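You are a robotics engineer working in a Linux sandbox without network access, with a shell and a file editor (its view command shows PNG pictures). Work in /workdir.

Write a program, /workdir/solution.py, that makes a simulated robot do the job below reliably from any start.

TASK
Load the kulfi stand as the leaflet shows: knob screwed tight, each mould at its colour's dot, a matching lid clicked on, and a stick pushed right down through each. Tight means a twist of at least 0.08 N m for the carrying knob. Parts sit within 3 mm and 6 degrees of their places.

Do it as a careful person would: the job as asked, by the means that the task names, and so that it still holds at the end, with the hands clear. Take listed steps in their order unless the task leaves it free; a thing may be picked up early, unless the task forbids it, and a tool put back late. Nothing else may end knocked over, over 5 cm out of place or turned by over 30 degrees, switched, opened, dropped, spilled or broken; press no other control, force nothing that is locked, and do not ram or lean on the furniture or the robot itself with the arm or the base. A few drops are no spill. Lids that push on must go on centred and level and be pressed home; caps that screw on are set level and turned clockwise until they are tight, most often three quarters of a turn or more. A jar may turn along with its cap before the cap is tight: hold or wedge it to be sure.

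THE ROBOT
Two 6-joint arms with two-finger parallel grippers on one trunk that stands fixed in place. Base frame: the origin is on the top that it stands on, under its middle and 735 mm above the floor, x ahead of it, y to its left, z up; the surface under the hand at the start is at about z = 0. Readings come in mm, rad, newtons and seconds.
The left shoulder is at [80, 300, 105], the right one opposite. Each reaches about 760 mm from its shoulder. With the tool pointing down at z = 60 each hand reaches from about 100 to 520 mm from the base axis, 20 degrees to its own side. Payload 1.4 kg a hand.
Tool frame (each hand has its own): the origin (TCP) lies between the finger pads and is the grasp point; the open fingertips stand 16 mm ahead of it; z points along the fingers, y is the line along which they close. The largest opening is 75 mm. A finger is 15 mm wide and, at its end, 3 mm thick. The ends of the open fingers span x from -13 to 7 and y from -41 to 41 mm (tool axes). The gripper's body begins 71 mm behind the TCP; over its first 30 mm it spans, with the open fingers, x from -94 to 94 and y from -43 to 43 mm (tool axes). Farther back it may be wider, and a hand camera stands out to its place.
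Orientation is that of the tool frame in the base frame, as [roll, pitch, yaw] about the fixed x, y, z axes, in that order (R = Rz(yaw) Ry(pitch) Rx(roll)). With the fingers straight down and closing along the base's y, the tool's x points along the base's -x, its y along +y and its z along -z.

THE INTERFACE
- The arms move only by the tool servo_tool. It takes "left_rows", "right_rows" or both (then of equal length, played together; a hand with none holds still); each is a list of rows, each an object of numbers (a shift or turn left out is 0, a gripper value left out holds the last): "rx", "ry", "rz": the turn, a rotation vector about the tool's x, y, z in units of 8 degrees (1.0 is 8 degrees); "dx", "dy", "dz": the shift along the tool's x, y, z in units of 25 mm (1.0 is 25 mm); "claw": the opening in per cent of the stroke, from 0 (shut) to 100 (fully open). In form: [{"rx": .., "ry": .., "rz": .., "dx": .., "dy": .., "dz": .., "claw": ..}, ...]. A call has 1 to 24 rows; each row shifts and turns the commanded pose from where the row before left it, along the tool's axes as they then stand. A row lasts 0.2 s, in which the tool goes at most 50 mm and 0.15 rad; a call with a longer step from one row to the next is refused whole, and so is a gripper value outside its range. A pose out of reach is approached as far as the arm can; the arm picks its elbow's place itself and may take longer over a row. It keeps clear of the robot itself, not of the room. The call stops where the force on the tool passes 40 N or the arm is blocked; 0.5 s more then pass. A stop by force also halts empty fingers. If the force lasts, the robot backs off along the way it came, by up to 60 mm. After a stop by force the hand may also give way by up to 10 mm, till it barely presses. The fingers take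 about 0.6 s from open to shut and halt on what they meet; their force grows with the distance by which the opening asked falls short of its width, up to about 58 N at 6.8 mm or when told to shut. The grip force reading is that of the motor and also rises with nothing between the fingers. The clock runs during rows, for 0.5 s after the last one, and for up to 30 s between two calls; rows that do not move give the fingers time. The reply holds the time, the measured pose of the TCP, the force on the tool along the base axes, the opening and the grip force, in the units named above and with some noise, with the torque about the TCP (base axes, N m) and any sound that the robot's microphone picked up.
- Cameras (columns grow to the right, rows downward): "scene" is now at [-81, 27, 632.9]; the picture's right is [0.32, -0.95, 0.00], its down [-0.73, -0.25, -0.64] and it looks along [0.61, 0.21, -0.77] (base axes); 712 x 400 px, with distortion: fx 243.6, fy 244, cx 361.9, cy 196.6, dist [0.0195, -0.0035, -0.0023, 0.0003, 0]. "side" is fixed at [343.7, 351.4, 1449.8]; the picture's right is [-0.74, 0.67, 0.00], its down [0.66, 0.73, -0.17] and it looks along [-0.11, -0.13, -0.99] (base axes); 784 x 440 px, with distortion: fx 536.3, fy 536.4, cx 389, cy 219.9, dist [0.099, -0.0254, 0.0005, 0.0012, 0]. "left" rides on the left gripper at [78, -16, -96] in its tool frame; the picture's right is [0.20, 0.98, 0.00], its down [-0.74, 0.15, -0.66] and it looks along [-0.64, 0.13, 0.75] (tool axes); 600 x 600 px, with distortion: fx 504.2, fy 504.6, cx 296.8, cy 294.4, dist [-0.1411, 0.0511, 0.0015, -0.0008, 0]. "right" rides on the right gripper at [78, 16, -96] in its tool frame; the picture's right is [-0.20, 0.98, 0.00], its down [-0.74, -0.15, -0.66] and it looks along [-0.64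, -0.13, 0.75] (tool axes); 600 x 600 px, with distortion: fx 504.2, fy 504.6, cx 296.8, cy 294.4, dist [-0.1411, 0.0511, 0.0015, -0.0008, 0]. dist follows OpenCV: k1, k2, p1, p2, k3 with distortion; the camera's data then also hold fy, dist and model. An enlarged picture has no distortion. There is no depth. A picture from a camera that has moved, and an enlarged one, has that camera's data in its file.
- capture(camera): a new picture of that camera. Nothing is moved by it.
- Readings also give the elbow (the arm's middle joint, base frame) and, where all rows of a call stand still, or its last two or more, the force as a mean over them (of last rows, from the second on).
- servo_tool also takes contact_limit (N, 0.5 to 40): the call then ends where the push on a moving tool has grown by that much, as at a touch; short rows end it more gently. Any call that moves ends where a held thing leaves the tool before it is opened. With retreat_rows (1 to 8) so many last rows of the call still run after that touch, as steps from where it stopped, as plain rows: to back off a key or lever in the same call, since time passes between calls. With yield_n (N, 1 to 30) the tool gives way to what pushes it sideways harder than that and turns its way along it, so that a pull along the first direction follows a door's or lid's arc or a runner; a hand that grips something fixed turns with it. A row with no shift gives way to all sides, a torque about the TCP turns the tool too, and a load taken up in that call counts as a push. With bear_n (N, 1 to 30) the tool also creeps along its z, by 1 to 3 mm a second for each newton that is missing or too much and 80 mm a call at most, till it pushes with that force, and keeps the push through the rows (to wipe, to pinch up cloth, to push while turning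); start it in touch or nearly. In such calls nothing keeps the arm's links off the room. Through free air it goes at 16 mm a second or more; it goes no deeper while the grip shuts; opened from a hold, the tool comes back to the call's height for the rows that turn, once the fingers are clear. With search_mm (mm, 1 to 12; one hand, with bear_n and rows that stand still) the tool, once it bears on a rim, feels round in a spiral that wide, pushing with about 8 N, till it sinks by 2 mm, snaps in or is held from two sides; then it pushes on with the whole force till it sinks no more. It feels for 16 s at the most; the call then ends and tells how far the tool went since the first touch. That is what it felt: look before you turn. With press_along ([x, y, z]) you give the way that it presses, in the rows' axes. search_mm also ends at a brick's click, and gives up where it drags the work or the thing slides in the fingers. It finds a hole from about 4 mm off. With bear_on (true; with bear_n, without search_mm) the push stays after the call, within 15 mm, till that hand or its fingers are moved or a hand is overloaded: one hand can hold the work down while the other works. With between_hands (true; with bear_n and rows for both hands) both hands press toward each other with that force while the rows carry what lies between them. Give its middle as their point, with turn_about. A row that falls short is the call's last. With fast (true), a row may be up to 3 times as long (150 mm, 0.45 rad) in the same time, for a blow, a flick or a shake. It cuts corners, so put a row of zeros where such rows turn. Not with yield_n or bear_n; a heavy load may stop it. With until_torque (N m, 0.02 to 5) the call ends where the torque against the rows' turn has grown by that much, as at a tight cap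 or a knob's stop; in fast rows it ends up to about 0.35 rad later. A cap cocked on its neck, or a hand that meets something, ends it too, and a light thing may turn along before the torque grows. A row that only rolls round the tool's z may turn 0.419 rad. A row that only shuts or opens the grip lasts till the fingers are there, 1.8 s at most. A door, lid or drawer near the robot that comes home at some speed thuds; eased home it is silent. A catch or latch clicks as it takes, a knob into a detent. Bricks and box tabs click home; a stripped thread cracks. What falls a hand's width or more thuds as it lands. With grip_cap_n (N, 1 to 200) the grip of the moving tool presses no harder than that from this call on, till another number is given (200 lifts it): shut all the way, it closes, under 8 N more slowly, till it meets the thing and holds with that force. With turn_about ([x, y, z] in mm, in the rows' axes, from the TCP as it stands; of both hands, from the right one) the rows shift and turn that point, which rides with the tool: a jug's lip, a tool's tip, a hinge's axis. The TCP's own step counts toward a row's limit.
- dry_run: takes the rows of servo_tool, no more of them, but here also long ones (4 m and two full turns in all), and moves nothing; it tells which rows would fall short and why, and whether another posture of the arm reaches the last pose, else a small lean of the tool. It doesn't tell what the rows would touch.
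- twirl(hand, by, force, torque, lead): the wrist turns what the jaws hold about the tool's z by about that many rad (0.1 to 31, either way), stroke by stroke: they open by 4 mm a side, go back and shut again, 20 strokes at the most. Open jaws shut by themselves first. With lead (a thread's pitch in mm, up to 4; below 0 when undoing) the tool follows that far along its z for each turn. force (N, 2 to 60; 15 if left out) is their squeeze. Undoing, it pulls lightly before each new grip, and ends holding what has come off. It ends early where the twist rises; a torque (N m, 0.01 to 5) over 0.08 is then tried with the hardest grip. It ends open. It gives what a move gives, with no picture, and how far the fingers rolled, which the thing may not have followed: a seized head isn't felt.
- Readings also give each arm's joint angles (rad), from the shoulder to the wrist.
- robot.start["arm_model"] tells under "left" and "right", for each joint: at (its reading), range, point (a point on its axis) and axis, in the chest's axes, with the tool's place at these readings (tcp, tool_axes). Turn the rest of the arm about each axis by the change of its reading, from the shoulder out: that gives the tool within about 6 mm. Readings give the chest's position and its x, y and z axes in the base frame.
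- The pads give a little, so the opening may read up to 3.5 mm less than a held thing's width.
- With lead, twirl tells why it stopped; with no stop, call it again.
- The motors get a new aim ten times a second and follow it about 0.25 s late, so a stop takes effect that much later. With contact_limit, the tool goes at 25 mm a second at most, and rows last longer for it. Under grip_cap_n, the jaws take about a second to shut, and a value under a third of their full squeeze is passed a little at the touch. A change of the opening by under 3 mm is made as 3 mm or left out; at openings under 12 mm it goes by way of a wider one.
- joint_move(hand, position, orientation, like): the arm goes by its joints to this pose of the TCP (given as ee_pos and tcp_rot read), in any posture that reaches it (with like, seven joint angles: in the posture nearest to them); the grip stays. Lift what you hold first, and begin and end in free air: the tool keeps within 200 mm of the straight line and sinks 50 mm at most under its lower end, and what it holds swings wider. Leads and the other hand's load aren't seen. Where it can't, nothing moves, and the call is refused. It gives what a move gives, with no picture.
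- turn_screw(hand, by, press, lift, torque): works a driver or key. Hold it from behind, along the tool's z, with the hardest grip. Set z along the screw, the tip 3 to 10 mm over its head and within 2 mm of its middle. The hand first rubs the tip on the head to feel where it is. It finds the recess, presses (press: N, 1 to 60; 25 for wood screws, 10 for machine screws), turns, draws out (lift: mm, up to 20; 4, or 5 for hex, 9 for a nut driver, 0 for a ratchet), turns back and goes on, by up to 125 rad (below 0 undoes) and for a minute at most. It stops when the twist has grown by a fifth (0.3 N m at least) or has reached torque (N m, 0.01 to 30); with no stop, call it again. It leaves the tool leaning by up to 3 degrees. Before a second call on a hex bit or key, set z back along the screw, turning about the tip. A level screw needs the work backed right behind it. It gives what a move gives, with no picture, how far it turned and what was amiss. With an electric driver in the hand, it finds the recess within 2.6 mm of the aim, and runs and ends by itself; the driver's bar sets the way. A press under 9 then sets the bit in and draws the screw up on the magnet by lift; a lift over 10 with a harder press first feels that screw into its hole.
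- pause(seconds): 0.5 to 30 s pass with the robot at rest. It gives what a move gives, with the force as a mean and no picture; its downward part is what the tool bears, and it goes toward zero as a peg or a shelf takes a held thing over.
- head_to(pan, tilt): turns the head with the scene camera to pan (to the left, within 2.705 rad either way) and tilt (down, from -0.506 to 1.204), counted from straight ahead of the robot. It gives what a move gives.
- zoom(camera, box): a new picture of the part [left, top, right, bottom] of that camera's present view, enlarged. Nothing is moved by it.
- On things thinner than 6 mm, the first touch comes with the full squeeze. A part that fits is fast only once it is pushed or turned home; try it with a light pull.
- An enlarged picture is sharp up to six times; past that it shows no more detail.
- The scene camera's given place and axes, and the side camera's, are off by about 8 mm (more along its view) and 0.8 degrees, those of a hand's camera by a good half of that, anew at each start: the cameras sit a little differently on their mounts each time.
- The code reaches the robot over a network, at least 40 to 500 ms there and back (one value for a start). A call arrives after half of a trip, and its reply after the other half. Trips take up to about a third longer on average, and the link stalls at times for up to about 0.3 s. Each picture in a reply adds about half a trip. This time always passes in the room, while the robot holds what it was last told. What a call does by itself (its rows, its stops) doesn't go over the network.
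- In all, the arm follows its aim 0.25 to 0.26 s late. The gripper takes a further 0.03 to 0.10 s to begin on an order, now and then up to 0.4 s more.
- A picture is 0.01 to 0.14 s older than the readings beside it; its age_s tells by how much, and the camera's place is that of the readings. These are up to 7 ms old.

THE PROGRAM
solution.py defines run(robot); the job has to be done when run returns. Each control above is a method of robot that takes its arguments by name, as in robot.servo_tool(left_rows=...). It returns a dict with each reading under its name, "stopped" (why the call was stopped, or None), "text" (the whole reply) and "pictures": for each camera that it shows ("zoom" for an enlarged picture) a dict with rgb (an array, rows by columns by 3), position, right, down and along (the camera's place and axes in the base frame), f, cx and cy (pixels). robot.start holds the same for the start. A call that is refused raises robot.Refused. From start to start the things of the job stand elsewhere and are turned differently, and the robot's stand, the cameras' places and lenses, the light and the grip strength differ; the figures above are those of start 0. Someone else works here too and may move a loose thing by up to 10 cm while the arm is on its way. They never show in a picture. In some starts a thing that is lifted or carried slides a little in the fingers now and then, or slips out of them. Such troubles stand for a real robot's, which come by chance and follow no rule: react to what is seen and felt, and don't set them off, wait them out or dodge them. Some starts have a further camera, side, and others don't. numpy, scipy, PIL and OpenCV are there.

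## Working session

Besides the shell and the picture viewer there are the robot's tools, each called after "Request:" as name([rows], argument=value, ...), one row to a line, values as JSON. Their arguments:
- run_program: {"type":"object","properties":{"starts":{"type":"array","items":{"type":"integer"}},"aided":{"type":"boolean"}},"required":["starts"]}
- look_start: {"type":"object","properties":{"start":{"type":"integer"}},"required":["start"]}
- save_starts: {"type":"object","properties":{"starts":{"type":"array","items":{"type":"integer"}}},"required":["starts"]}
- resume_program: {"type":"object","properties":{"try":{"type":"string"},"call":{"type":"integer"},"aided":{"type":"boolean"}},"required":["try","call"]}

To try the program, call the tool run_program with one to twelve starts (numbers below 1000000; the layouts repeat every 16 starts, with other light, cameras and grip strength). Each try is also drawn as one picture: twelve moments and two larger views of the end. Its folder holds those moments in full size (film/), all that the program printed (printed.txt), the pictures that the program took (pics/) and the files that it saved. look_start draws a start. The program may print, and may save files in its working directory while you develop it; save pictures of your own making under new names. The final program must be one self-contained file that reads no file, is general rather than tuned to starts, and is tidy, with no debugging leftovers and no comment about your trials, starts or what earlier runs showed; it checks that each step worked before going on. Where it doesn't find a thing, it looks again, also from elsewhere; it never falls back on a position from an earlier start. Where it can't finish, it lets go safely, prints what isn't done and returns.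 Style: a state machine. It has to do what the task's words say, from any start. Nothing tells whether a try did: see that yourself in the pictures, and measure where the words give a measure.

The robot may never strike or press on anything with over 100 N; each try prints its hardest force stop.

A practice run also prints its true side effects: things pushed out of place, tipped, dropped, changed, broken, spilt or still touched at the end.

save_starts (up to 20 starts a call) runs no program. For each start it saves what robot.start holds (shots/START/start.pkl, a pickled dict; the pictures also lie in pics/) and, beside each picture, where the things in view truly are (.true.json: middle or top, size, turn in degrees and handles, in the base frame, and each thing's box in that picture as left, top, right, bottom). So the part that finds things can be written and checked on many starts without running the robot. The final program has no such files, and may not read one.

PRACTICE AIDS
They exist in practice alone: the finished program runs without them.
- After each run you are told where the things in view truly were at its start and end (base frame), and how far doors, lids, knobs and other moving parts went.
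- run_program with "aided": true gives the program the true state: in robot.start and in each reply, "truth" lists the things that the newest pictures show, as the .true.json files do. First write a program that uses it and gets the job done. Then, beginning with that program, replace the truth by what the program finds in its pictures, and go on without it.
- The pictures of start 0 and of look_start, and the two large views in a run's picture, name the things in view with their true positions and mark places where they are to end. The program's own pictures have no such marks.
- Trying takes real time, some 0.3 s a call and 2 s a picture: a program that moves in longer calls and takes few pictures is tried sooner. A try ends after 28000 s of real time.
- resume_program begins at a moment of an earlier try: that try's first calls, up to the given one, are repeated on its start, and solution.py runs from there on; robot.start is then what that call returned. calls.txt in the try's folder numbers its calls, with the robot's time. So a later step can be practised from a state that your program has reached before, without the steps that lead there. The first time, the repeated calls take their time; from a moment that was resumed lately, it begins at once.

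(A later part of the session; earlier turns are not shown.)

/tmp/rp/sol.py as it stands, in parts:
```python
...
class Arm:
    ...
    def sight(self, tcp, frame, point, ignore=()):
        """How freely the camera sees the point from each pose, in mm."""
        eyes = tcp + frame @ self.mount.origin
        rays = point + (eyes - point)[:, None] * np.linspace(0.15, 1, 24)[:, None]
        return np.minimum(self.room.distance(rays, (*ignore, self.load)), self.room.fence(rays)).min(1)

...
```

```bash
cd /workdir && cat src/d_room.py src/e_arm.py src/f_cal.py
```

```text
# ---------------------------------------------------------------- the room

@dataclass(eq=False)
class Part:
    shape: Turned
    colour: str
    pose: Pose
    ring: int = None        # the ring that it stands in or over
    done: bool = False      # fitted and checked
    lost: bool = False      # not where it was last seen

    def __str__(self):
        return f"{self.colour} {self.shape.name}" if self.colour in FLAVOURS else self.shape.name


class Room:
    """What is known of the table: the stand, the parts, and what else the hands must keep off."""

    CELL = 2.0
    CORNER = np.array([0.0, -560.0])

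    def __init__(self):
        self.stand = None
        self.parts = []
        self.holders = []       # (low corner, high corner) of the rack and the stick block
        self.leaflet = None     # x of its foot, y of its near end
        self.basket = np.inf    # y of its near rim
        self.bare = np.zeros((280, 610), bool)

    def all(self, shape):
        return [part for part in self.parts if part.shape is shape]

    def in_ring(self, shape, ring):
        return next((part for part in self.all(shape) if part.ring == ring), None)

    def cells(self):
        x, y = np.indices(self.bare.shape) * self.CELL + self.CORNER[:, None, None]
        return np.dstack([x, y, 0 * x])

    def note_table(self, view):
        """Mark where the view shows the bare table top."""
        cells = self.cells()
        blue = (view.paint("table", cells) > 0.9) & (sample(view.saturation, view.project(cells)) > 0.22)
        self.bare |= cv2.erode(blue.astype(np.uint8), np.ones((3, 3), np.uint8)) > 0

    def floor(self, points):
        """The height of the table or board under the points."""
        index = np.clip(np.rint((points[..., :2] - self.CORNER) / self.CELL), 0, np.array(self.bare.shape) - 1)
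        return np.where(self.bare[tuple(np.moveaxis(index.astype(int), -1, 0))], 0.0, BOARD)

    def note_fixtures(self):
        """Place the holders round their parts, the leaflet behind them and the basket beside them."""
        self.holders = []
        for shape, rim in ((MOULD, [38, 40, 0]), (STICK, [26, 26, 0])):
            feet = [p.pose.origin * [1, 1, 0] for p in self.all(shape) if lean(p.pose.axis) < 10 * DEG]
            if feet:
                self.holders.append((np.min(feet, 0) - rim, np.max(feet, 0) + rim + UP * HOLDER))
                if shape is MOULD and len(feet) > 3:
                    self.basket = np.max(feet, 0)[1] + 70
        places = np.array([p.pose.origin for p in self.all(MOULD) + self.all(LID)] + [self.stand.origin])
        self.leaflet = places[:, 0].max() + 35, self.stand.origin[1] + 270

    def cylinders(self, ignore):
        """(pose, radius, height) of everything round."""
        found = [(p.pose, p.shape.radius + 0.5, p.shape.height) for p in self.parts
                 if p not in ignore and not p.lost]
        if STAND not in ignore:
            foot = upright(self.stand.origin * [1, 1, 0])
            found += [(foot, 93.0, DECK - 1.5), (foot, 5.0, POST_TOP)]
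        return found

    def distance(self, points, ignore=(), beyond=40.0):
        """How far the points are from the nearest thing on the table; at most beyond."""
        flat = points.reshape(-1, 3)
        nearest = np.full(len(flat), beyond)
        low = np.flatnonzero(flat[:, 2] < KNOB_SEAT + 45 + beyond)
        x, y, z = flat[low].T
        for pose, radius, height in self.cylinders(ignore):
            ends = np.array([pose.origin, pose.at(height)])
            (x0, y0, _), (x1, y1, z1) = ends.min(0) - radius - beyond, ends.max(0) + radius + beyond
            near = low[(x > x0) & (x < x1) & (y > y0) & (y < y1) & (z < z1)]
            local = pose.local(flat[near])
            outside = np.maximum(np.hypot(local[:, 0], local[:, 1]) - radius,
                                 np.abs(local[:, 2] - height / 2) - height / 2)
            nearest[near] = np.minimum(nearest[near], outside)
        for corner, far in self.holders:
            nearest[low] = np.minimum(nearest[low], np.maximum(corner - flat[low], flat[low] - far).max(1))
        return nearest.reshape(points.shape[:-1])

    def fence(self, points):
        """How far the points are from the leaflet, the basket, the trunk and the table's far side."""
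        x, y, z = np.moveaxis(points, -1, 0)
        foot, end = self.leaflet
        leaflet = np.maximum(np.maximum((foot + 0.27 * z - x) * 0.96, end - y), z - 300)
        return np.min([leaflet, np.maximum(self.basket - y, z - 100), np.hypot(x, y) - 55, foot + 170 - x], 0)

    def cover(self, *ignore):
        """A test for points that things other than the ignored ones hide from a camera."""
        def hidden(points, eye):
            rays = points[:, None] + unit(eye - points)[:, None] * np.arange(1.0, 170, 4.5)[:, None]
            return (self.distance(rays, ignore, 0.0) < -0.7).any(1)
        return hidden


# ---------------------------------------------------------------- cameras and arms

def enlarge(robot, camera, start, direction, half_angle):
    """An enlarged picture about a direction that is given in the camera's axes."""
    picture = start["pictures"][camera]
    size = np.array(picture["rgb"].shape[1::-1], float)
    half = np.clip(half_angle * picture["f"] / size[1], 1 / 12, 0.5) * size
    middle = direction[:2] / max(direction[2], 1e-3) * picture["f"] + [picture["cx"], picture["cy"]]
    middle = np.clip(middle, half, size - half)
    box = [float(value) for value in (*(middle - half), *(middle + half))]
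    return robot.zoom(camera=camera, box=box)["pictures"]["zoom"]


class Head:
    """The scene camera. errors holds the turn and the shift by which it is off its stated pose."""

    SPREAD = np.r_[np.full(3, 0.8 * DEG), np.full(3, 8.0)]

    def __init__(self, robot):
        self.robot, self.errors = robot, np.zeros(6)
        self.stated = camera_pose(robot.start["pictures"]["scene"])

    @staticmethod
    def camera(stated, errors):
        return stated[0] + errors[3:], stated[1] @ turn(errors[:3])

    def look(self, point, size):
        eye, frame = self.camera(self.stated, self.errors)
        direction = (point - eye) @ frame
        picture = enlarge(self.robot, "scene", self.robot.start, direction, size / 2 / direction[2])
        self.stated = camera_pose(picture)
        view = View(picture, *self.camera(self.stated, self.errors))
        view.source = self, self.stated
        return view


def hand_spheres(opening):
    """Centres and radii of spheres that cover the gripper and its camera, in the tool frame."""
    spheres = []
    for z in (15.5, 10, 4, -3, -11, -20, -29, -39, -50, -62):
        back, front, thick = (np.interp(z, FINGER_Z, edge) for edge in (FINGER_BACK, FINGER_FRONT, FINGER_THICK))
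        r = min(thick / 2, 9)
        for x in np.linspace(back + r, front - r, 2 + int((front - back) / (6 + 2 * r))):
            for y in {r, thick - r}:
                spheres += [(x, side * (opening / 2 + y), z, r) for side in (-1, 1)]
    spheres += [(x, y, -82, 13) for x in np.linspace(-84, 0, 6) for y in np.linspace(-35, 35, 5)]
    spheres += [(-46, 0, z, 34) for z in (-115, -140)] + [(-82, 0, -103, 16)]
    spheres += [(x, 0, -123 + 0.16 * x, 14) for x in (0, 20, 40, 60)]
    spheres = np.array(spheres)
    return spheres[:, :3], spheres[:, 3]


class Arm:
    """An arm with its hand camera.

    errors holds the six joints' offsets from their readings, then the turn and the shift of
    the camera on its mount. Postures and poses here are the true ones, with these applied.
    """

    SPREAD = np.r_[np.full(6, 2.0 * DEG), np.full(3, 0.4 * DEG), np.full(3, 4.0)]
    STROKE = 75.0

    def __init__(self, robot, hand, room):
        self.robot, self.hand, self.room = robot, hand, room
        model, chest = robot.start["arm_model"][hand], np.array(robot.start["chest position"])
        self.chain = Chain(model, chest)
        eye, frame = camera_pose(robot.start["pictures"][hand])
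        tool = Pose(model["tcp"] + chest, Rotation.from_matrix(np.array(model["tool_axes"]).T).as_matrix())
        self.mount = Pose(tool.local(eye), tool.frame.T @ frame)
        self.errors = np.zeros(12)
        self.other = self.load = self.hold = None
        self.random = np.random.default_rng(0)
        self.read(robot.start)

    # What it is and sees

    def read(self, reply):
        self.reply, self.opening = reply, reply[f"{self.hand}_opening"]
        self.reading = self.chain.angles(reply[f"{self.hand}_joint angles"])
        frame = Rotation.from_euler("xyz", reply[f"{self.hand}_tcp_rot"]).as_matrix()
        finer = self.chain.inverse(np.array(reply[f"{self.hand}_ee_pos"]), frame)
        if np.abs(finer - self.reading).max() < 0.02:
            self.reading = finer
        if self.load:
            self.load.pose = carried(self.hold, *self.pose)

    @property
    def posture(self):
        return self.reading + self.errors[:6]

    @property
    def pose(self):
        return self.chain.forward(self.posture)

    def lens(self, errors):
        return Pose(self.mount.origin + errors[9:], self.mount.frame @ turn(errors[6:9]))

    def camera(self, reading, errors):
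        pose = carried(self.lens(errors), *self.chain.forward(reading + errors[:6]))
        return pose.origin, pose.frame

    def look(self, point, size):
        """A picture from the hand that spans size mm about the point."""
        eye, frame = self.camera(self.reading, self.errors)
        direction = (point - eye) @ frame
        picture = enlarge(self.robot, self.hand, self.robot.start, direction, size / 2 / max(direction[2], 1))
        eye, frame = camera_pose(picture)
        axes = frame @ self.mount.frame.T
        self.reading = self.chain.inverse(eye - axes @ self.mount.origin, axes)
        tool, lens, opening = Pose(*self.pose), self.lens(self.errors).origin, self.opening
        view = View(picture, *self.camera(self.reading, self.errors),
                    hides=lambda points: behind_fingers(tool.local(points), lens, opening))
        view.source = self, self.reading
        return view

    # Where it can go

    def postures(self, tcp, frame):
        """The postures for these poses, and how far each is from a joint's limit."""
        q = self.chain.inverse(tcp, frame)
        return np.nan_to_num(q), self.chain.slack(q - self.errors[:6])

    def bones(self, q):
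        """Centres of spheres of 42 mm that cover the wrist and the forearm."""
        joints = self.chain.joints(q)
        forearm = [joints[..., 1:2, :] * share + joints[..., 2:3, :] * (1 - share) for share in (0.25, 0.5)]
        return np.concatenate([joints[..., 2:, :]] + forearm, -2)

    def clearance(self, q, opening, ignore=(), with_load=True, floor=None):
        """The least gap between this arm with its load and anything else, for each posture."""
        centres, radii = hand_spheres(opening)
        centres, radii = np.vstack([centres, self.mount.origin + [7, 0, -9]]), np.r_[radii, 22]
        if self.load:
            ignore = (*ignore, self.load)
            if with_load:
                hull = self.hold.world(self.load.shape.hull)
                centres, radii = np.vstack([centres, hull]), np.r_[radii, np.ones(len(hull))]
        tcp, frame = self.chain.forward(q)
        hand = tcp[:, None] + centres @ frame.transpose(0, 2, 1)
        bones = self.bones(q)
        points, sizes = np.concatenate([hand, bones], 1), np.r_[radii, np.full(bones.shape[1], 42)]
        ground = self.room.floor(points) if floor is None else floor
        free = np.minimum(self.room.distance(points, ignore, 66.0), self.room.fence(points))
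        free = np.minimum(free, points[..., 2] - ground + 3)
        for centre in (*self.other.bones(self.other.posture), self.other.pose[0] + 50 * UP):
            free = np.minimum(free, np.linalg.norm(points - centre, axis=-1) - 110)
        shoulder, elbow = self.chain.joints(q)[:, :2].transpose(1, 0, 2)
        for centre in (self.chain.base + 40 * UP, shoulder, (2 * shoulder + elbow) / 3, (shoulder + 2 * elbow) / 3):
            own = np.linalg.norm(hand - centre[..., None, :], axis=-1) - 48
            free[:, :len(radii)] = np.minimum(free[:, :len(radii)], own)
        return (free - sizes).min(1)

    def sight(self, tcp, frame, point, ignore=()):
        """How freely the camera sees the point from each pose, in mm."""
        eyes = tcp + frame @ self.mount.origin
        rays = point + (eyes - point)[:, None] * np.linspace(0.15, 1, 24)[:, None]
        return np.minimum(self.room.distance(rays, (*ignore, self.load)), self.room.fence(rays)).min(1)

    @staticmethod
    def effort(a, b):
        """Roughly how far the hand moves between two postures, in mm."""
        return np.linalg.norm((a - b) * [330, 330, 330, 200, 200, 110], axis=-1)

    def route(self, goal, opening, margin=10.0):
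        """Postures that lead to the goal on straight lines in joint space, clear of everything."""
        start = self.posture
        ends = np.array([start, goal])
        room_at_ends = self.clearance(ends, opening)

        def passable(a, b):
            line = np.linspace(a, b, 3 + int(self.effort(a, b) / 9))
            needed = np.minimum(room_at_ends - 0.7 + self.effort(line[:, None], ends) / 15, margin).min(1)
            return all((self.clearance(line[part], opening) > needed[part]).all()
                       for part in (slice(1, None, 4), slice(None)))

        if passable(start, goal):
            return [goal]
        tcp, frame = self.chain.forward(ends)
        share = self.random.choice([0, 0, 0.25, 0.5, 0.75, 1, 1], (500, 1))
        between, axes = self.chain.forward(start + share * (goal - start))
        scale = self.random.uniform(0, 1, (500, 1))
        places = between + self.random.normal(0, 70, (500, 3)) * scale ** 2 * [1, 1, 0]
        places[:, 2] += self.random.uniform(10, 150, 500)
        outward = np.cross(unit((places - self.chain.base) * [1, 1, 0]), UP)
        vias, slack = self.postures(places, turn(outward * scale * 25 * DEG) @ axes)
        vias = vias[slack > 0.03]
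        vias = vias[self.clearance(vias, opening) > margin]
        vias = vias[np.argsort(self.effort(start, vias) + self.effort(vias, goal))][:140]
        near_start, near_goal = [], []
        for via in vias:
            leaves, arrives = passable(start, via), passable(via, goal)
            if leaves and arrives:
                return [via, goal]
            pairs = [(via, b) for b in near_goal] * leaves + [(a, via) for a in near_start] * arrives
            for a, b in sorted(pairs, key=lambda pair: -min(self.chain.forward(np.array(pair))[0][:, 2]))[:3]:
                if passable(a, b):
                    return [a, b, goal]
            near_start += [via] * leaves
            near_goal += [via] * arrives
        if margin > 5:
            return self.route(goal, opening, 4.0)
        raise Trouble(f"the {self.hand} arm finds no free way")

    # How it moves

    def rows(self, postures, step):
        """Rows for the servo that lead through the postures, gently at both ends."""
        corners = np.vstack([self.posture, postures]) - self.errors[:6]
        line = np.vstack([np.linspace(a, b, 30) for a, b in zip(corners, corners[1:])])
        tcp, frame = self.chain.forward(line)
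        lengths = np.maximum(np.linalg.norm(np.diff(tcp, axis=0), axis=1) / step,
                             angle_between(frame[1:], frame[:-1]) / 0.12)
        along = np.r_[0, np.cumsum(lengths + 1e-9)]
        count = int(np.ceil(along[-1]))
        marks = np.r_[0, np.arange(count) + 0.5, count] if count > 1 else np.array([0, 1])
        line = np.column_stack([np.interp(marks * along[-1] / count, along, joint) for joint in line.T])
        tcp, frame = self.chain.forward(line)
        shifts = np.einsum("ni,nij->nj", np.diff(tcp, axis=0), frame[:-1]) / 25
        turns = Rotation.from_matrix(frame[:-1].transpose(0, 2, 1) @ frame[1:]).as_rotvec() / (8 * DEG)
        return [dict(zip(("dx", "dy", "dz", "rx", "ry", "rz"), map(float, row)))
                for row in np.hstack([shifts, turns])]

    def servo(self, rows, **options):
        """Play the rows; returns why they were stopped, or None."""
        for first in range(0, len(rows), 24):
            self.read(self.robot.servo_tool(**{f"{self.hand}_rows": rows[first:first + 24]}, **options))
            if self.reply["stopped"]:
                return self.reply["stopped"]
        return None

    def travel(self, goal, opening=None):
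        """Go to a posture round all obstacles; an empty hand takes the opening on its way."""
        for via in self.route(goal, max(self.opening, opening or 0)):
            rows = self.rows([via], 22 if self.load else 32)
            if opening:
                rows[0]["claw"] = 100 * opening / self.STROKE
            if self.servo(rows):
                raise Trouble(f"the {self.hand} arm was stopped on its way")

    def slide(self, tcp, frame, step=15.0, **options):
        """Go straight to a pose; returns why the move was stopped, or None."""
        here, axes = self.pose
        shares = np.linspace(0, 1, 7)[1:, None]
        rotation = Rotation.from_matrix(frame @ axes.T).as_rotvec()
        line, slack = self.postures(here + shares * (tcp - here), turn(shares * rotation) @ axes)
        if slack.min() < -0.02:
            raise Trouble(f"the {self.hand} arm cannot reach")
        return self.servo(self.rows(line, step), **options)

    def settle(self, tcp, frame, within=0.5):
        """Correct what the soft joints left of the way to a pose."""
        for _ in range(4):
            here, axes = self.pose
            if np.linalg.norm(tcp - here) < within and angle_between(frame, axes) < within * DEG:
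                return
            if self.slide(tcp, frame):
                raise Trouble(f"the {self.hand} arm was stopped")

    def jaws(self, opening, **options):
        self.servo([{"claw": 100 * min(opening / self.STROKE, 1)}], **options)


# ---------------------------------------------------------------- calibration

class Calibration:
    """Finds the errors of both arms and of the head from sightings of things that stood still."""

    def __init__(self, room, cameras):
        self.room, self.cameras, self.sightings = room, cameras, []

    def add(self, view, landmark, pose):
        """Note a free fit of the stand or of an upright part."""
        point = pose.origin if landmark is STAND else pose.at(landmark.shape.height * 0.9)
        self.sightings.append((*view.source, landmark, (point - view.eye) @ view.frame, view.frame.T @ pose.frame))

    def solve(self):
        parts = list(dict.fromkeys(s[2] for s in self.sightings if s[2] is not STAND))
        spread = np.concatenate([camera.SPREAD for camera in self.cameras])
        bounds = np.cumsum([len(camera.SPREAD) for camera in self.cameras])
        stand = self.room.stand
        first = np.r_[np.concatenate([camera.errors for camera in self.cameras]) / spread,
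                      stand.origin[:2], np.arctan2(stand.frame[1, 0], stand.frame[0, 0]) / DEG,
                      np.ravel([part.pose.origin for part in parts])]
        groups = []
        for camera in self.cameras:
            own = [s for s in self.sightings if s[0] is camera]
            if own:
                states = [s[1] for s in own]
                state = np.array(states) if isinstance(camera, Arm) else tuple(map(np.array, zip(*states)))
                index = np.array([len(parts) if s[2] is STAND else parts.index(s[2]) for s in own])
                groups.append((camera, state, index, np.array([s[3] for s in own]), np.array([s[4] for s in own])))
        heights = np.array([part.shape.height * 0.9 for part in parts] + [0.0])

        def unpack(x):
            errors = dict(zip(self.cameras, np.split(x[:bounds[-1]] * spread, bounds[:-1])))
            x0, y0, yaw = x[bounds[-1]:bounds[-1] + 3]
            feet = np.vstack([x[bounds[-1] + 3:].reshape(-1, 3), [x0, y0, DECK]])
            return errors, feet, turn(UP * yaw * DEG)

        def misses(x):
            errors, feet, axes = unpack(x)
            levels = feet[:-1, 2]
            terms = [x[:bounds[-1]], 0 * (levels - np.where(levels > BOARD / 2, BOARD, 0)) / 0.5]
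            for camera, state, index, seen, seen_axes in groups:
                eyes, frames = camera.camera(state, errors[camera])
                off = np.einsum("ni,nij->nj", (feet + heights[:, None] * UP)[index] - eyes, frames) - seen
                reach = np.linalg.norm(seen, axis=1, keepdims=True)
                deep = (off * seen / reach).sum(1, keepdims=True)
                terms += [(off - deep * seen / reach) / (0.2 + 0.001 * reach), deep / (0.2 + 0.005 * reach)]
                whole = index == len(parts)
                if whole.any():
                    twist = Rotation.from_matrix(frames[whole] @ seen_axes[whole] @ axes.T).as_rotvec()
                    terms.append(twist / (0.0008 * DEG * reach[whole]))
            return np.concatenate([term.ravel() for term in terms])

        def robust(x):
            terms = misses(x)
            data = terms[bounds[-1]:]
            return np.r_[terms[:bounds[-1]], data / (1 + (data / 2) ** 2) ** 0.25]

        solution = least_squares(robust, first, method="lm", max_nfev=40 * len(first))
        errors, feet, axes = unpack(solution.x)
        for camera in self.cameras:
            camera.errors = errors[camera]
        for part, foot in zip(parts, feet):
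            part.pose = upright(foot)
        self.room.stand = Pose(feet[-1], axes)
        LOG('calib n', len(self.sightings), 'rms', np.sqrt(np.mean(misses(solution.x)[bounds[-1]:] ** 2)), 'stand', feet[-1], *[np.r_[e[:-3] / DEG, e[-3:]] for e in errors.values()])  #dev
```

```bash
cd /workdir && cat src/g_look.py src/z_job.py dev/devpart.py build.py replay.py dev/lib.py dev/ed.py
```

```text
# ---------------------------------------------------------------- finding things

COUNTS = {KNOB: 1, MOULD: 6, LID: 6, STICK: 6}


def resting_ways(shape, usual):
    """(axes, height of the middle) for the ways in which a part stands, or else may lie."""
    if usual:
        levels = (0, BOARD) if shape is LID else (BOARD,) if shape is STICK else (BOARD, 0)
        return [(np.eye(3), level + shape.height / 2) for level in levels]
    tilt, height, count = {LID: (25, 19, 8), MOULD: (83.5, 22, 24), KNOB: (72, 17, 16), STICK: (90, 10, 48)}[shape]
    return [(turn(heading(angle) * tilt * DEG), height) for angle in np.arange(count) * 2 * np.pi / count]


class Eyes:
    """Finds, measures and keeps track of the stand and the parts."""

    def __init__(self, robot, room, arms):
        self.robot, self.room, self.arms = robot, room, arms
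        self.head = Head(robot)
        self.calibration = Calibration(room, [*arms, self.head])

    def stand_in(self, view, centre, radius):
        """The stand as the view shows it, turned to match what is known of it."""
        pose = find_stand(view, centre, radius)
        if pose and self.room.stand and pose.frame[:, 0] @ self.room.stand.frame[:, 0] < 0:
            pose.frame = pose.frame @ turn(UP * np.pi)
        SHOW(view, [(STAND, pose)], 'stand')  #dev
        return pose

    def measure(self, view, part, guess, radius, spread):
        """The part's pose if the view shows it within radius of the guess, else None."""
        hidden = self.room.cover(part)
        places = grid_around(guess.origin, radius, 2.0)
        scores = scan(view, part.shape, guess.frame, places, hidden)
        starts = [guess] + [Pose(places[scores.argmax()], guess.frame)] * bool(scores.max() > 0.1)
        pose = None
        for start in starts:
            if pose is None or (pose.support < 0.85 and gap(start.origin, pose.origin) > 1.5):
                found = best_fit(view, part.shape, start, spread, hidden)
                pose = max(pose or found, found, key=lambda p: p.support)
        good = pose.support > 0.5 and self.colour(view, part.shape, pose) == part.colour
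        SHOW(view, [(part.shape, pose)], f'{part} {good}', hidden, guess)  #dev
        return pose if good else None

    @staticmethod
    def colour(view, shape, pose):
        skin = pose.world(shape.skin)
        skin = skin[view.shows(skin)]
        names = FLAVOURS if shape.colour == "any" else [shape.colour]
        shares = {name: view.paint(name, skin).sum() / max(len(skin), 1) for name in names}
        best = max(shares, key=shares.get)
        return best if shares[best] > 0.3 else None

    def missing(self, shape):
        return COUNTS[shape] - sum(not part.lost for part in self.room.all(shape))

    def discover(self, view, shape, usual=True):
        """Add the parts of this shape that the view shows and that are not known yet."""
        cells = np.stack(np.meshgrid(np.arange(50, 500, 2.5), np.arange(-520, 620, 2.5), [0.0]), -1).reshape(-1, 3)
        hidden, leads = self.room.cover(), []
        for frame, height in resting_ways(shape, usual) if self.missing(shape) > 0 else ():
            middles = cells + UP * height
            places = middles[view.covers(middles + frame @ shape.middle * 0.8, 8)] - frame @ shape.middle
            scores = scan(view, shape, frame, places, hidden) if len(places) else np.zeros(1)
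            for _ in range(8):
                best = scores.argmax()
                if scores[best] > 0.28:
                    leads.append((scores[best], Pose(places[best], frame)))
                    scores[np.linalg.norm(places - places[best], axis=1) < 22] = 0
        for score, guess in sorted(leads, key=lambda lead: -lead[0])[:24]:
            if self.missing(shape) <= 0 or self.taken(view, shape, guess):
                continue
            pose = best_fit(view, shape, guess, (8, 2 if shape is STICK else 6, (2 if usual else 12) * DEG), hidden)
            colour = self.colour(view, shape, pose)
            good = pose.support > 0.62 and colour
            SHOW(view, [(shape, pose)], f'discover {shape.name} {colour} {score:.2f} {bool(good)}', hidden, guess)  #dev
            if good:
                self.admit(shape, colour, pose)

    def taken(self, view, shape, pose):
        """Whether known parts fill this place, or cover it in the view."""
        middle = pose.world(shape.middle)
        if self.room.distance(middle, [STAND]) < min(shape.radius / 2, 8):
            return True
        return self.room.cover(STAND)(pose.world(shape.skin), view.eye).mean() > 0.5

    def admit(self, shape, colour, pose):
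        """Take a newly found part for a lost one of its kind, or add it."""
        alike = [part for part in self.room.all(shape) if part.colour == colour]
        lost = [part for part in alike if part.lost]
        if lost:
            part = min(lost, key=lambda part: gap(part.pose.origin, pose.origin))
            part.pose, part.lost, part.ring, part.done = pose, False, None, False
        elif len(alike) < (2 if colour in FLAVOURS else COUNTS[shape]):
            self.room.parts.append(Part(shape, colour, pose))

    def vantage(self, arm, point, azimuth=None, tilt=15 * DEG, lowest=175.0):
        """Bring the hand camera to where it sees the point well, from about this direction."""
        if azimuth is None:
            azimuth = np.arctan2(*(point - arm.chain.base)[1::-1])
        turns, tilts, rays, heights = (a.ravel() for a in np.meshgrid(
            np.arange(-120, 121, 15) * DEG, np.arange(0, 46, 5) * DEG, np.array([21, 27, 34]) * DEG,
            lowest + np.array([0, 20, 45])))
        frames = tool_frame(azimuth + turns, tilts)
        lens, aside = frames @ arm.mount.origin, np.full(len(rays), -arm.mount.origin[1] / 200)
        sights = np.einsum("nij,nj->ni", frames, np.column_stack([-np.sin(rays), aside, np.cos(rays)]))
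        tcp = point - lens + sights * ((heights + lens[:, 2] - point[2]) / sights[:, 2])[:, None]
        q, slack = arm.postures(tcp, frames)
        cost = (np.abs(turns) + 2 * np.abs(tilts - tilt) + 2 * np.abs(rays - 21 * DEG)) / DEG + (heights - lowest) / 2
        able = np.flatnonzero(slack > 0.06)
        able = able[np.argsort(cost[able])][:250]
        able = able[arm.clearance(q[able], arm.STROKE) > 18] if len(able) else able
        if not len(able):
            return False
        blind = arm.sight(tcp[able], frames[able], point + 25 * UP, [STAND]) < 3
        arm.travel(q[able[np.argmin(cost[able] + 60 * blind)]], None if arm.load else arm.STROKE)
        return True


# ---------------------------------------------------------------- the job

class Job:
    """The state machine. Each state is a method that returns the next state, or None at the end."""

    def __init__(self, robot):
        self.robot, self.room = robot, Room()
        self.left, self.right = self.arms = [Arm(robot, hand, self.room) for hand in ("left", "right")]
        self.left.other, self.right.other = self.right, self.left
        self.eyes = Eyes(robot, self.room, self.arms)

    def run(self):
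        state = self.survey
        while state:
            LOG('STATE', state.__name__)  #dev
            state = state()

    def park(self, arm):
        """Hold the hand high over its own side, out of the other arm's way."""
        side = np.sign(arm.chain.base[1])
        place = arm.chain.base + heading(side * 35 * DEG) * 210 + UP * 205
        arm.travel(arm.postures(place, tool_frame(side * 35 * DEG, 20 * DEG))[0])

    def survey(self):
        """Find the stand and most parts with the scene camera."""
        head, room = self.eyes.head, self.room
        for arm in self.arms:
            tcp, frame = arm.pose
            outward = unit((tcp - arm.chain.base) * [1, 1, 0])
            arm.slide(tcp + UP * 25, frame)
            arm.slide(tcp * [1, 1, 0] + UP * 185, turn(np.cross(outward, UP) * 14 * DEG) @ frame)
        self.robot.head_to(pan=0.0, tilt=1.0)
        head.look(np.array([280.0, 0, 0]), 900)
        room.stand = self.eyes.stand_in(head.look(np.array([280.0, -150, DECK]), 420), (280, -150), 220)
        view = head.look(room.stand.origin, 220)
        self.eyes.calibration.add(view, STAND, self.eyes.stand_in(view, room.stand.origin, 30))
        self.eyes.calibration.solve()
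        views = [head.look(np.array([270.0, y, 40]), 360) for y in (100, 340)]
        for view in views:
            for shape in (LID, MOULD, KNOB):
                self.eyes.discover(view, shape)
        room.note_fixtures()
        return self.calibrate

    def calibrate(self):
        """Look at the stand from several sides with each hand, and work out the arms' errors."""
        room, eyes = self.room, self.eyes
        for arm, sides in ((self.right, ((0, 15), (-55, 10), (-30, 30), (30, 32), (65, 12), (20, 5))),
                           (self.left, ((0, 12), (-30, 25), (30, 15)))):
            self.park(arm.other)
            ahead = np.arctan2(*(room.stand.origin - arm.chain.base)[1::-1])
            for side, tilt in sides:
                if eyes.vantage(arm, room.stand.origin, ahead + side * DEG, tilt * DEG):
                    view = arm.look(room.stand.origin + 10 * UP, 200)
                    pose = eyes.stand_in(view, room.stand.origin, 70)
                    if pose:
                        eyes.calibration.add(view, STAND, pose)
        eyes.calibration.solve()
        return self.inventory

    def inventory(self):
        """Find all parts from near by, and refine the calibration with them."""
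        room, eyes = self.room, self.eyes
        room.parts = []
        for arm, shapes, places in (
                (self.left, (LID, MOULD), ((-40, 210, 0), (-15, 270, 25), (-10, 160, -50), (15, 260, -25),
                                           (35, 290, 20), (55, 190, 45), (10, 220, 60))),
                (self.right, (KNOB, STICK), ((38, 370, -30),(38, 370, 20), (0, 230, -40), (-10, 250, 10)))):
            self.park(arm.other)
            for bearing, reach, side in places:
                point = arm.chain.base + heading(bearing * DEG) * reach + UP * 50
                if not eyes.vantage(arm, point, (bearing + side) * DEG):
                    continue
                view = arm.look(point, 400)
                for shape in shapes:
                    eyes.discover(view, shape)
                for part in room.parts:
                    if part.shape is not STICK and view.shows(part.pose.world(part.shape.points)).mean() > 0.8:
                        pose = eyes.measure(view, part, part.pose, 8, (10, 10, 3 * DEG))
                        if pose and pose.support > 0.7 and lean(pose.axis) < 6 * DEG:
                            eyes.calibration.add(view, part, pose)
                eyes.calibration.solve()
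        room.note_fixtures()
        TRUTH(self)  #dev
        return None


def run(robot):
    Job(robot).run()


# ================================================================ dev only
import os, pickle, time, traceback, glob
np.set_printoptions(precision=2, suppress=True, linewidth=200, legacy='1.25')
DEV = dict(n=0, log=None, shots=0, t0=time.time(), truth=None, time=0)
def LOG(*a):
    if DEV['log'] is None: DEV['log'] = open('log.txt', 'w')
    print('%d|%.0f' % (DEV['n'], DEV['time']), *[round(float(x), 2) if isinstance(x, (float, np.floating)) else x for x in a], file=DEV['log'], flush=True)
def SHOW(view, items, text, hidden=None, guess=None):
    sh, po = items[0]
    if po is None: LOG('see', text, None); return
    LOG('see', text, 'sup', po.support, po.origin, 'lean', lean(po.axis) / DEG, *(('d', po.world(sh.middle) - guess.world(sh.middle)) if guess else ()))
    if not DEV.get('draw'): return
    im = view.rgb[..., ::-1].copy()
    P, T = visible_outline(view, sh, po, hidden)
    for u in view.project(P): cv2.circle(im, (int(u[0] * 16), int(u[1] * 16)), 16, (255, 0, 0) if sh.name in ('mould', 'lid') else (0, 0, 255), -1, cv2.LINE_AA, 4)
    cv2.putText(im, '%d %s %.2f' % (DEV['n'], text, po.support), (4, 20), 0, 0.7, (0, 255, 255), 2)
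    DEV['shots'] += 1; os.makedirs('fits', exist_ok=True); cv2.imwrite('fits/%04d_%03d.jpg' % (DEV['n'], DEV['shots'] % 1000), im)
def TRUTH(job):
    pickle.dump([(s[0].hand if hasattr(s[0],"hand") else "head", s[1], "stand" if s[2] is STAND else (str(s[2]), s[2].shape.height, s[2].pose.origin.copy()), s[3], s[4]) for s in job.eyes.calibration.sightings], open("sight.pkl", "wb"))
    T = DEV['truth'] or []
    for p in job.room.parts:
        c = p.pose.world(p.shape.middle); t = min(T, key=lambda t: np.linalg.norm(c - t['centre']), default=None)
        LOG('part', str(p), c, 'lean', lean(p.pose.axis) / DEG, 'err', c - t['centre'] if t and np.linalg.norm(c - t['centre']) < 30 else None)
class Recorder:
    """Logs calls; replays the first `upto` calls of an earlier try from its record."""
    def __init__(self, robot, source=None, upto=0):
        self.robot, self.source, self.upto, self.old = robot, source, upto, []
        if source:
            f = open(source + '/rec.pkl', 'rb')
            while True:
                try: self.old.append(pickle.load(f))
                except Exception: break
        self.out = open('rec.pkl', 'wb'); self.Refused = getattr(robot, 'Refused', RuntimeError)
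        self.start = self.keep('start', {}, self.recall(0) if source else robot.start)
        DEV['truth'] = self.start.get('truth')
    def recall(self, n):
        name, kw, r = self.old[n]; r = dict(r); pics = {}
        for k, p in r.get('pictures', {}).items():
            f = p['file'] if os.path.isabs(p['file']) else self.source + '/' + p['file']
            if k == 'zoom' and not os.path.isabs(p['file']):
                later = sum('zoom' in o[2].get('pictures', {}) and not os.path.isabs(o[2]['pictures']['zoom']['file']) for o in self.old[n:])
                f = sorted(glob.glob(self.source + '/pics/*_zoom.png'), key=lambda f: int(os.path.basename(f).split('_')[0]))[-later]
            pics[k] = dict(p, rgb=cv2.imread(f)[..., ::-1].copy(), file=f)
        return dict(r, pictures=pics)
    def keep(self, name, kw, r):
        lean_r = dict(r, pictures={k: dict({a: b for a, b in p.items() if a != 'rgb'}, file=p.get('file') or 'pics/%03d_%s.png' % (DEV['n'], k)) for k, p in (r.get('pictures') or {}).items()})
        pickle.dump((name, kw, lean_r), self.out); self.out.flush(); return r
    def __getattr__(self, name):
        def call(**kw):
            DEV['n'] += 1
            if DEV['n'] <= self.upto:
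                if DEV['n'] >= len(self.old) or self.old[DEV['n']][0] != name: raise SystemExit('replay ends at %d (%s)' % (DEV['n'], name))
                r = self.recall(DEV['n'])
            else: r = getattr(self.robot, name)(**kw)
            DEV['time'] = r.get('time', DEV['time'])
            if name != 'zoom':
                h = 'left' if 'left_rows' in kw or kw.get('hand') == 'left' else 'right'
                extra = [l for l in r['text'].split('\n') if l and not l.startswith(('left_', 'right_', 'time:', 'chest', 'head pan', 'truth', 'left joints allow', 'right joints allow'))]
                LOG('  ', name[:5], h[0], len(kw.get(h + '_rows', ())), {k: v for k, v in kw.items() if 'rows' not in k} or '', r.get(h + '_ee_pos'), 'F', r.get(h + '_ft_force'), 'T', r.get(h + '_wrist_torque'), 'o', r.get(h + '_opening'), r.get(h + '_grasp_force'), r.get('stopped') or '', ' '.join(extra)[:300])
            return self.keep(name, kw, r)
        return call
_run = run
def run(robot):
    try: _run(Recorder(robot, *RESUME))
    except Exception: LOG(traceback.format_exc()); print(traceback.format_exc()[-500:])
    LOG('END real', time.time() - DEV['t0'], 'cpu', time.process_time())
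import glob,sys,re
def text(final=False,resume=()):
    s=''.join(open(f).read() for f in sorted(glob.glob('/workdir/src/*.py')))
    if final: return ''.join(l for l in s.splitlines(True) if not l.rstrip().endswith('#dev'))
    return s+open('/workdir/dev/devpart.py').read()+f'RESUME = {resume!r}\n'
if __name__=='__main__':
    a=sys.argv[1:]
    s=text(True) if a==['final'] else text(False,(glob.glob(f'/workdir/runs/{a[0]}*')[0],int(a[1])) if a else ())
    compile(s,'solution.py','exec'); open('/workdir/solution.py','w').write(s); print(len(s.splitlines()),'lines')
import sys,os,glob,shutil,build
src=glob.glob(f'/workdir/runs/{sys.argv[1]}*')[0]; upto=int(sys.argv[2]) if len(sys.argv)>2 else 10**6
shutil.rmtree('/tmp/rp',ignore_errors=True); os.makedirs('/tmp/rp'); os.chdir('/tmp/rp')
s=build.text(False,(src,upto)); open('/tmp/rp/sol.py','w').write(s); G={'__name__':'sol'}
import types; m=types.ModuleType('sol'); sys.modules['sol']=m
exec(compile(s,'/tmp/rp/sol.py','exec'),m.__dict__); m.DEV['draw']=True
class Dead:
    Refused=RuntimeError
    def __getattr__(s,n): raise SystemExit('replay over')
m.run(Dead())
import sys,pickle,glob,json,time,os
sys.path.insert(0,'/workdir/dev')
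for f in sorted(glob.glob('/workdir/src/*.py')): exec(compile(open(f).read(),f,'exec'))
from mont import mont
np.set_printoptions(precision=2,suppress=True,linewidth=160)
def overlay(view,items,hidden=None,size=None,text=None):
    im=view.rgb[...,::-1].copy()
    for shape,pose in items:
        P,T=visible_outline(view,shape,pose,hidden)
        for u in view.project(P): cv2.circle(im,(int(u[0]*16),int(u[1]*16)),16,(0,0,255) if shape.name!='mould' else (255,0,0),-1,cv2.LINE_AA,4)
        u=view.project(pose.world(shape.middle))
        if np.abs(u).max()<3000: cv2.putText(im,'%.2f'%pose.support,(int(u[0])+20,int(u[1])),0,0.6,(0,255,255),2)
    if text: cv2.putText(im,text,(4,20),0,0.7,(0,255,255),2)
    return im
def profile(items,rr,hh,res=0.1,n=60,scale=1):
    """items: (view,pose). edge evidence for circles r,h"""
    r=np.arange(*rr,res); h=np.arange(*hh,res); acc=np.zeros((len(h),len(r))); a=np.arange(n)*2*np.pi/n
    for v,po in items:
        for ai in a:
            o=heading(ai); P=po.world(o*r[None,:,None]+UP*h[:,None,None]); T=po.frame@heading(ai+np.pi/2)
            N=v.normals(P,T); s=(sample(v.edges,v.project(P))*doubled(N)).sum(-1); acc+=np.maximum(s,0)/(np.abs(s)+10)
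    acc/=acc.max(); im=cv2.applyColorMap((acc[::-1]**2*255).astype(np.uint8),cv2.COLORMAP_INFERNO)
    im=cv2.resize(im,None,fx=scale,fy=scale)
    from scipy.ndimage import maximum_filter
    pk=np.argwhere((acc==maximum_filter(acc,int(0.9/res)))&(acc>0.42))
    print([(round(r[j],2),round(h[i],2),round(acc[i,j],2)) for i,j in sorted(pk,key=lambda p:-acc[p[0],p[1]])[:14]])
    for x in range(int(np.ceil(rr[0]/5)*5),int(rr[1]),5): cv2.putText(im,str(x),(int((x-rr[0])/res*scale),im.shape[0]-3),0,0.4,(255,255,255),1)
    for y in range(int(np.ceil(hh[0]/5)*5),int(hh[1]),5): cv2.putText(im,str(y),(0,im.shape[0]-int((y-hh[0])/res*scale)),0,0.4,(255,255,255),1)
    return im
np.set_printoptions(legacy='1.25')
def ed(f,*pairs):
    p='/workdir/'+f; s=open(p).read()
    for a,b in zip(pairs[::2],pairs[1::2]):
        assert s.count(a)==1,(s.count(a),a)
        s=s.replace(a,b)
    open(p,'w').write(s)
def between(f,a,b,new):
    p='/workdir/'+f; s=open(p).read(); i=s.index(a); j=s.index(b,i) if b else len(s)
    open(p,'w').write(s[:i]+new+s[j:])
```

View /workdir/start0/pics/000_scene.png

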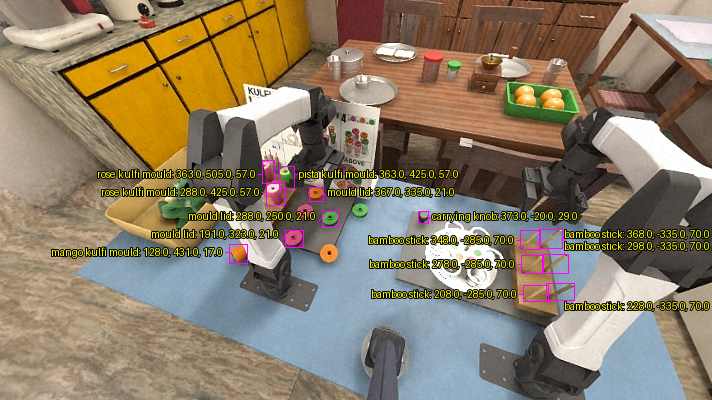

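```bash
cd /workdir && cat dev/t8.py dev/t6.py; python3 - <<'E'
import pickle,numpy as np
for s in (7,12,1):
    S=pickle.load(open(f'runs/009_start{s}/sight.pkl','rb'))
    r=pickle.load(open(f'runs/009_start{s}/rec.pkl','rb'))[2]
    print(s,len(S),[ (h,sum(x[0]==h for x in S)) for h in ('left','right','head')])
    if s==7:
        for t in r['truth']: print({k:v for k,v in t.items() if k in('name','centre','size','turn','tilt')})
        print(r.keys())
E
```

```text
exec(open('/workdir/dev/t6.py').read().split('for useflex')[0])
M={'none':[], 'gain':['g'],'base':['b'],'gain+flex':['g','f'],'g+quad':['g','q'],'all':['g','f','b','q']}
for s,S in OUT.items():
  st=pickle.load(open(f'/workdir/runs/005_start{s}/data.pkl','rb'))['start']; rb=R(); rb.start=st
  for h in ('left','right'):
   for name,use in M.items():
    a=Arm(rb,h,None); L=[x for x in S if x[0]==h]; q=np.array([x[1] for x in L]); seen=np.array([x[4] for x in L]); AX=np.array([x[5] for x in L]); kind=np.array([x[2] for x in L])
    P=np.array([x[3] if x[3] is not None else [0,0,0] for x in L],float); G=flex(a,q); isS=kind=='stand'; dq=q-q.mean(0)
    def res(x,raw=False):
        e=x[:12]*Arm.SPREAD; qq=q+G*np.r_[0,x[19:23],0]*DEG*('f' in use)+dq*x[24:30]/100*('g' in use)+dq**2*x[35:41]/100*('q' in use)
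        eye,fr=a.camera(qq,e); W=P.copy(); W[isS]=x[12:15]
        if 'b' in use: B=turn(np.r_[x[30:32],0]*DEG); eye=(eye-a.chain.base)@B.T+a.chain.base+x[32:35]; fr=B@fr
        sc=np.where(isS|(kind=='mould'),1+x[16]/100,np.where(kind=='lid',1+x[17]/100,1+x[18]/100))
        off=np.einsum('ni,nij->nj',W-eye,fr)-seen*sc[:,None]*[1,1,1+x[23]/100]; u=unit(seen); d=(off*u).sum(1); lat=off-d[:,None]*u
        tw=Rotation.from_matrix(fr[isS]@AX[isS]@turn(UP*x[15]*DEG).T).as_rotvec()/DEG if isS.any() else np.zeros((0,3))
        if raw: return lat,d,tw
        return np.r_[x[:12],lat.ravel()/0.3,d/1.5,tw.ravel()/0.1,x[16:19]/[.5,.1,3],x[23]/2,x[19:23]/1.5,x[24:30]/3,x[30:32]/.5,x[32:35]/3,x[35:41]/3,(x[12:16]-[287,-190,62,30])/100]
    x=least_squares(res,np.r_[np.zeros(12),287,-190,62,30,np.zeros(25)],loss='soft_l1').x; lat,d,tw=res(x,True)
    print(s,h,name,'| lat %.2f d %.2f'%(lat.std(),d.std()),tw.std(0) if h=='right' else '',*(('off',x[:6]*2,'gain',x[24:30],'quad',x[35:41],'f',round(x[23],1),x[12:16] if h=='right' else '') if name in('g+quad',) else ()))
exec(open('/workdir/dev/lib.py').read())
class R: pass
OUT=pickle.load(open('/workdir/dev/t5.pkl','rb'))
def flex(a,q):
    J=a.chain.joints(q); tcp,fr=a.chain.forward(q); com=tcp+fr@np.array([-40,0,-110.]); u=heading(q[...,0]); r=lambda p,i:((p-J[...,i,:])*u).sum(-1)
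    g=np.zeros(q.shape); mid=(J[...,1,:]+J[...,2,:])/2
    g[...,1]=(1.3*r(com,0)+1.2*r(mid,0)+.5*r(J[...,1,:],0))/600; g[...,2]=(1.3*r(com,1)+1.2*r(mid,1))/500; g[...,3]=r(com,2)/100
    g[...,4]=((com-J[...,3,:])*np.cross(UP,u)).sum(-1)/100
    return g
for useflex in (0,1):
 for s,S in OUT.items():
  st=pickle.load(open(f'/workdir/runs/005_start{s}/data.pkl','rb'))['start']; rb=R(); rb.start=st
  for h in ('left','right'):
    a=Arm(rb,h,None); L=[x for x in S if x[0]==h]; q=np.array([x[1] for x in L]); seen=np.array([x[4] for x in L]); AX=np.array([x[5] for x in L]); kind=np.array([x[2] for x in L])
    P=np.array([x[3] if x[3] is not None else [0,0,0] for x in L],float); G=flex(a,q); isS=kind=='stand'
    def res(x,raw=False):
        e=x[:12]*Arm.SPREAD; eye,fr=a.camera(q+G*np.r_[0,x[19:23],0]*DEG*useflex,e); W=P.copy(); W[isS]=x[12:15]
        sc=np.where(isS|(kind=='mould'),1+x[16]/100,np.where(kind=='lid',1+x[17]/100,1+x[18]/100))
        off=np.einsum('ni,nij->nj',W-eye,fr)-seen*sc[:,None]*[1,1,1+x[23]/100]; u=unit(seen); d=(off*u).sum(1); lat=off-d[:,None]*u
        tw=Rotation.from_matrix(fr[isS]@AX[isS]@turn(UP*x[15]*DEG).T).as_rotvec()/DEG if isS.any() else np.zeros((0,3))
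        if raw: return lat,d,tw
        return np.r_[x[:12],lat.ravel()/0.35,d/1.5,tw.ravel()/0.15,x[16:19]/[.5,.1,3],x[23]/2,x[19:23]/1.5,(x[12:16]-[287,-190,62,30])/100]
    x=least_squares(res,np.r_[np.zeros(12),287,-190,62,30,np.zeros(8)],loss='soft_l1').x; lat,d,tw=res(x,True)
    print(s,h,'off',x[:6]*2,'rot',x[6:9]*.4,'sh',x[9:12]*4,'stand',x[12:16] if h=='right' else '','scale',x[16:19],'f',round(x[23],2),'flex',x[19:23],'| lat %.2f d %.2f tw'%(lat.std(),d.std()),tw.std(0) if h=='right' else '')
    if not useflex and h=='left' and s!=15:
        for p in np.unique(P,axis=0):
            m=(P==p).all(1); print('    ',p,'lat',np.linalg.norm(lat[m],axis=1),'d',d[m])
7 33 [('left', 24), ('right', 8), ('head', 1)]
{'name': 'pista kulfi mould', 'centre': [280.0, 454.0, 57.0], 'size': [42.0, 40.0, 90.0], 'tilt': 0}
{'name': 'bamboo stick', 'centre': [208.0, -335.0, 70.0], 'size': [7.0, 7.0, 115.0], 'tilt': 0}
{'name': 'mango kulfi mould', 'centre': [205.0, 375.0, 57.0], 'size': [42.0, 40.0, 90.0], 'tilt': 0}
{'name': 'bamboo stick', 'centre': [278.0, -335.0, 70.0], 'size': [7.0, 7.0, 115.0], 'tilt': 0}
{'name': 'rose kulfi mould', 'centre': [355.0, 454.0, 57.0], 'size': [42.0, 40.0, 90.0], 'tilt': 0}
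{'name': 'bamboo stick', 'centre': [348.0, -335.0, 70.0], 'size': [7.0, 7.0, 115.0], 'tilt': 0}
{'name': 'pista kulfi mould', 'centre': [355.0, 374.0, 57.0], 'size': [42.0, 40.0, 90.0], 'tilt': 0}
{'name': 'bamboo stick', 'centre': [228.0, -385.0, 70.0], 'size': [7.0, 7.0, 115.0], 'tilt': 0}
{'name': 'mango kulfi mould', 'centre': [205.0, 455.0, 57.0], 'size': [42.0, 40.0, 90.0], 'tilt': 0}
{'name': 'bamboo stick', 'centre': [298.0, -385.0, 70.0], 'size': [7.0, 7.0, 115.0], 'tilt': 0}
{'name': 'rose kulfi mould', 'centre': [280.0, 374.0, 57.0], 'size': [42.0, 40.0, 90.0], 'tilt': 0}
{'name': 'carrying knob', 'centre': [373.0, -70.0, 29.0], 'size': [30.0, 30.0, 34.0], 'tilt': 0}
{'name': 'mould lid', 'centre': [279.0, 199.0, 21.0], 'size': [49.0, 49.0, 18.0], 'tilt': 0}
{'name': 'mould lid', 'centre': [358.0, 284.0, 21.0], 'size': [49.0, 49.0, 18.0], 'tilt': 0}
{'name': 'mould lid', 'centre': [200.0, 285.0, 21.0], 'size': [49.0, 49.0, 18.0], 'tilt': 0}
{'name': 'mould lid', 'centre': [358.0, 199.0, 21.0], 'size': [49.0, 49.0, 18.0], 'tilt': 0}
dict_keys(['stopped', 'text', 'time', 'left_ee_pos', 'left_tcp_rot', 'left_ft_force', 'left_wrist_torque', 'left_opening', 'left_grasp_force', 'left_joint angles', 'left_elbow', 'right_ee_pos', 'right_tcp_rot', 'right_ft_force', 'right_wrist_torque', 'right_opening', 'right_grasp_force', 'right_joint angles', 'right_elbow', 'chest position', 'chest axes', 'head pan, tilt', 'truth', 'pictures', 'arm_model'])
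12 31 [('left', 22), ('right', 8), ('head', 1)]
1 31 [('left', 22), ('right', 8), ('head', 1)]
```

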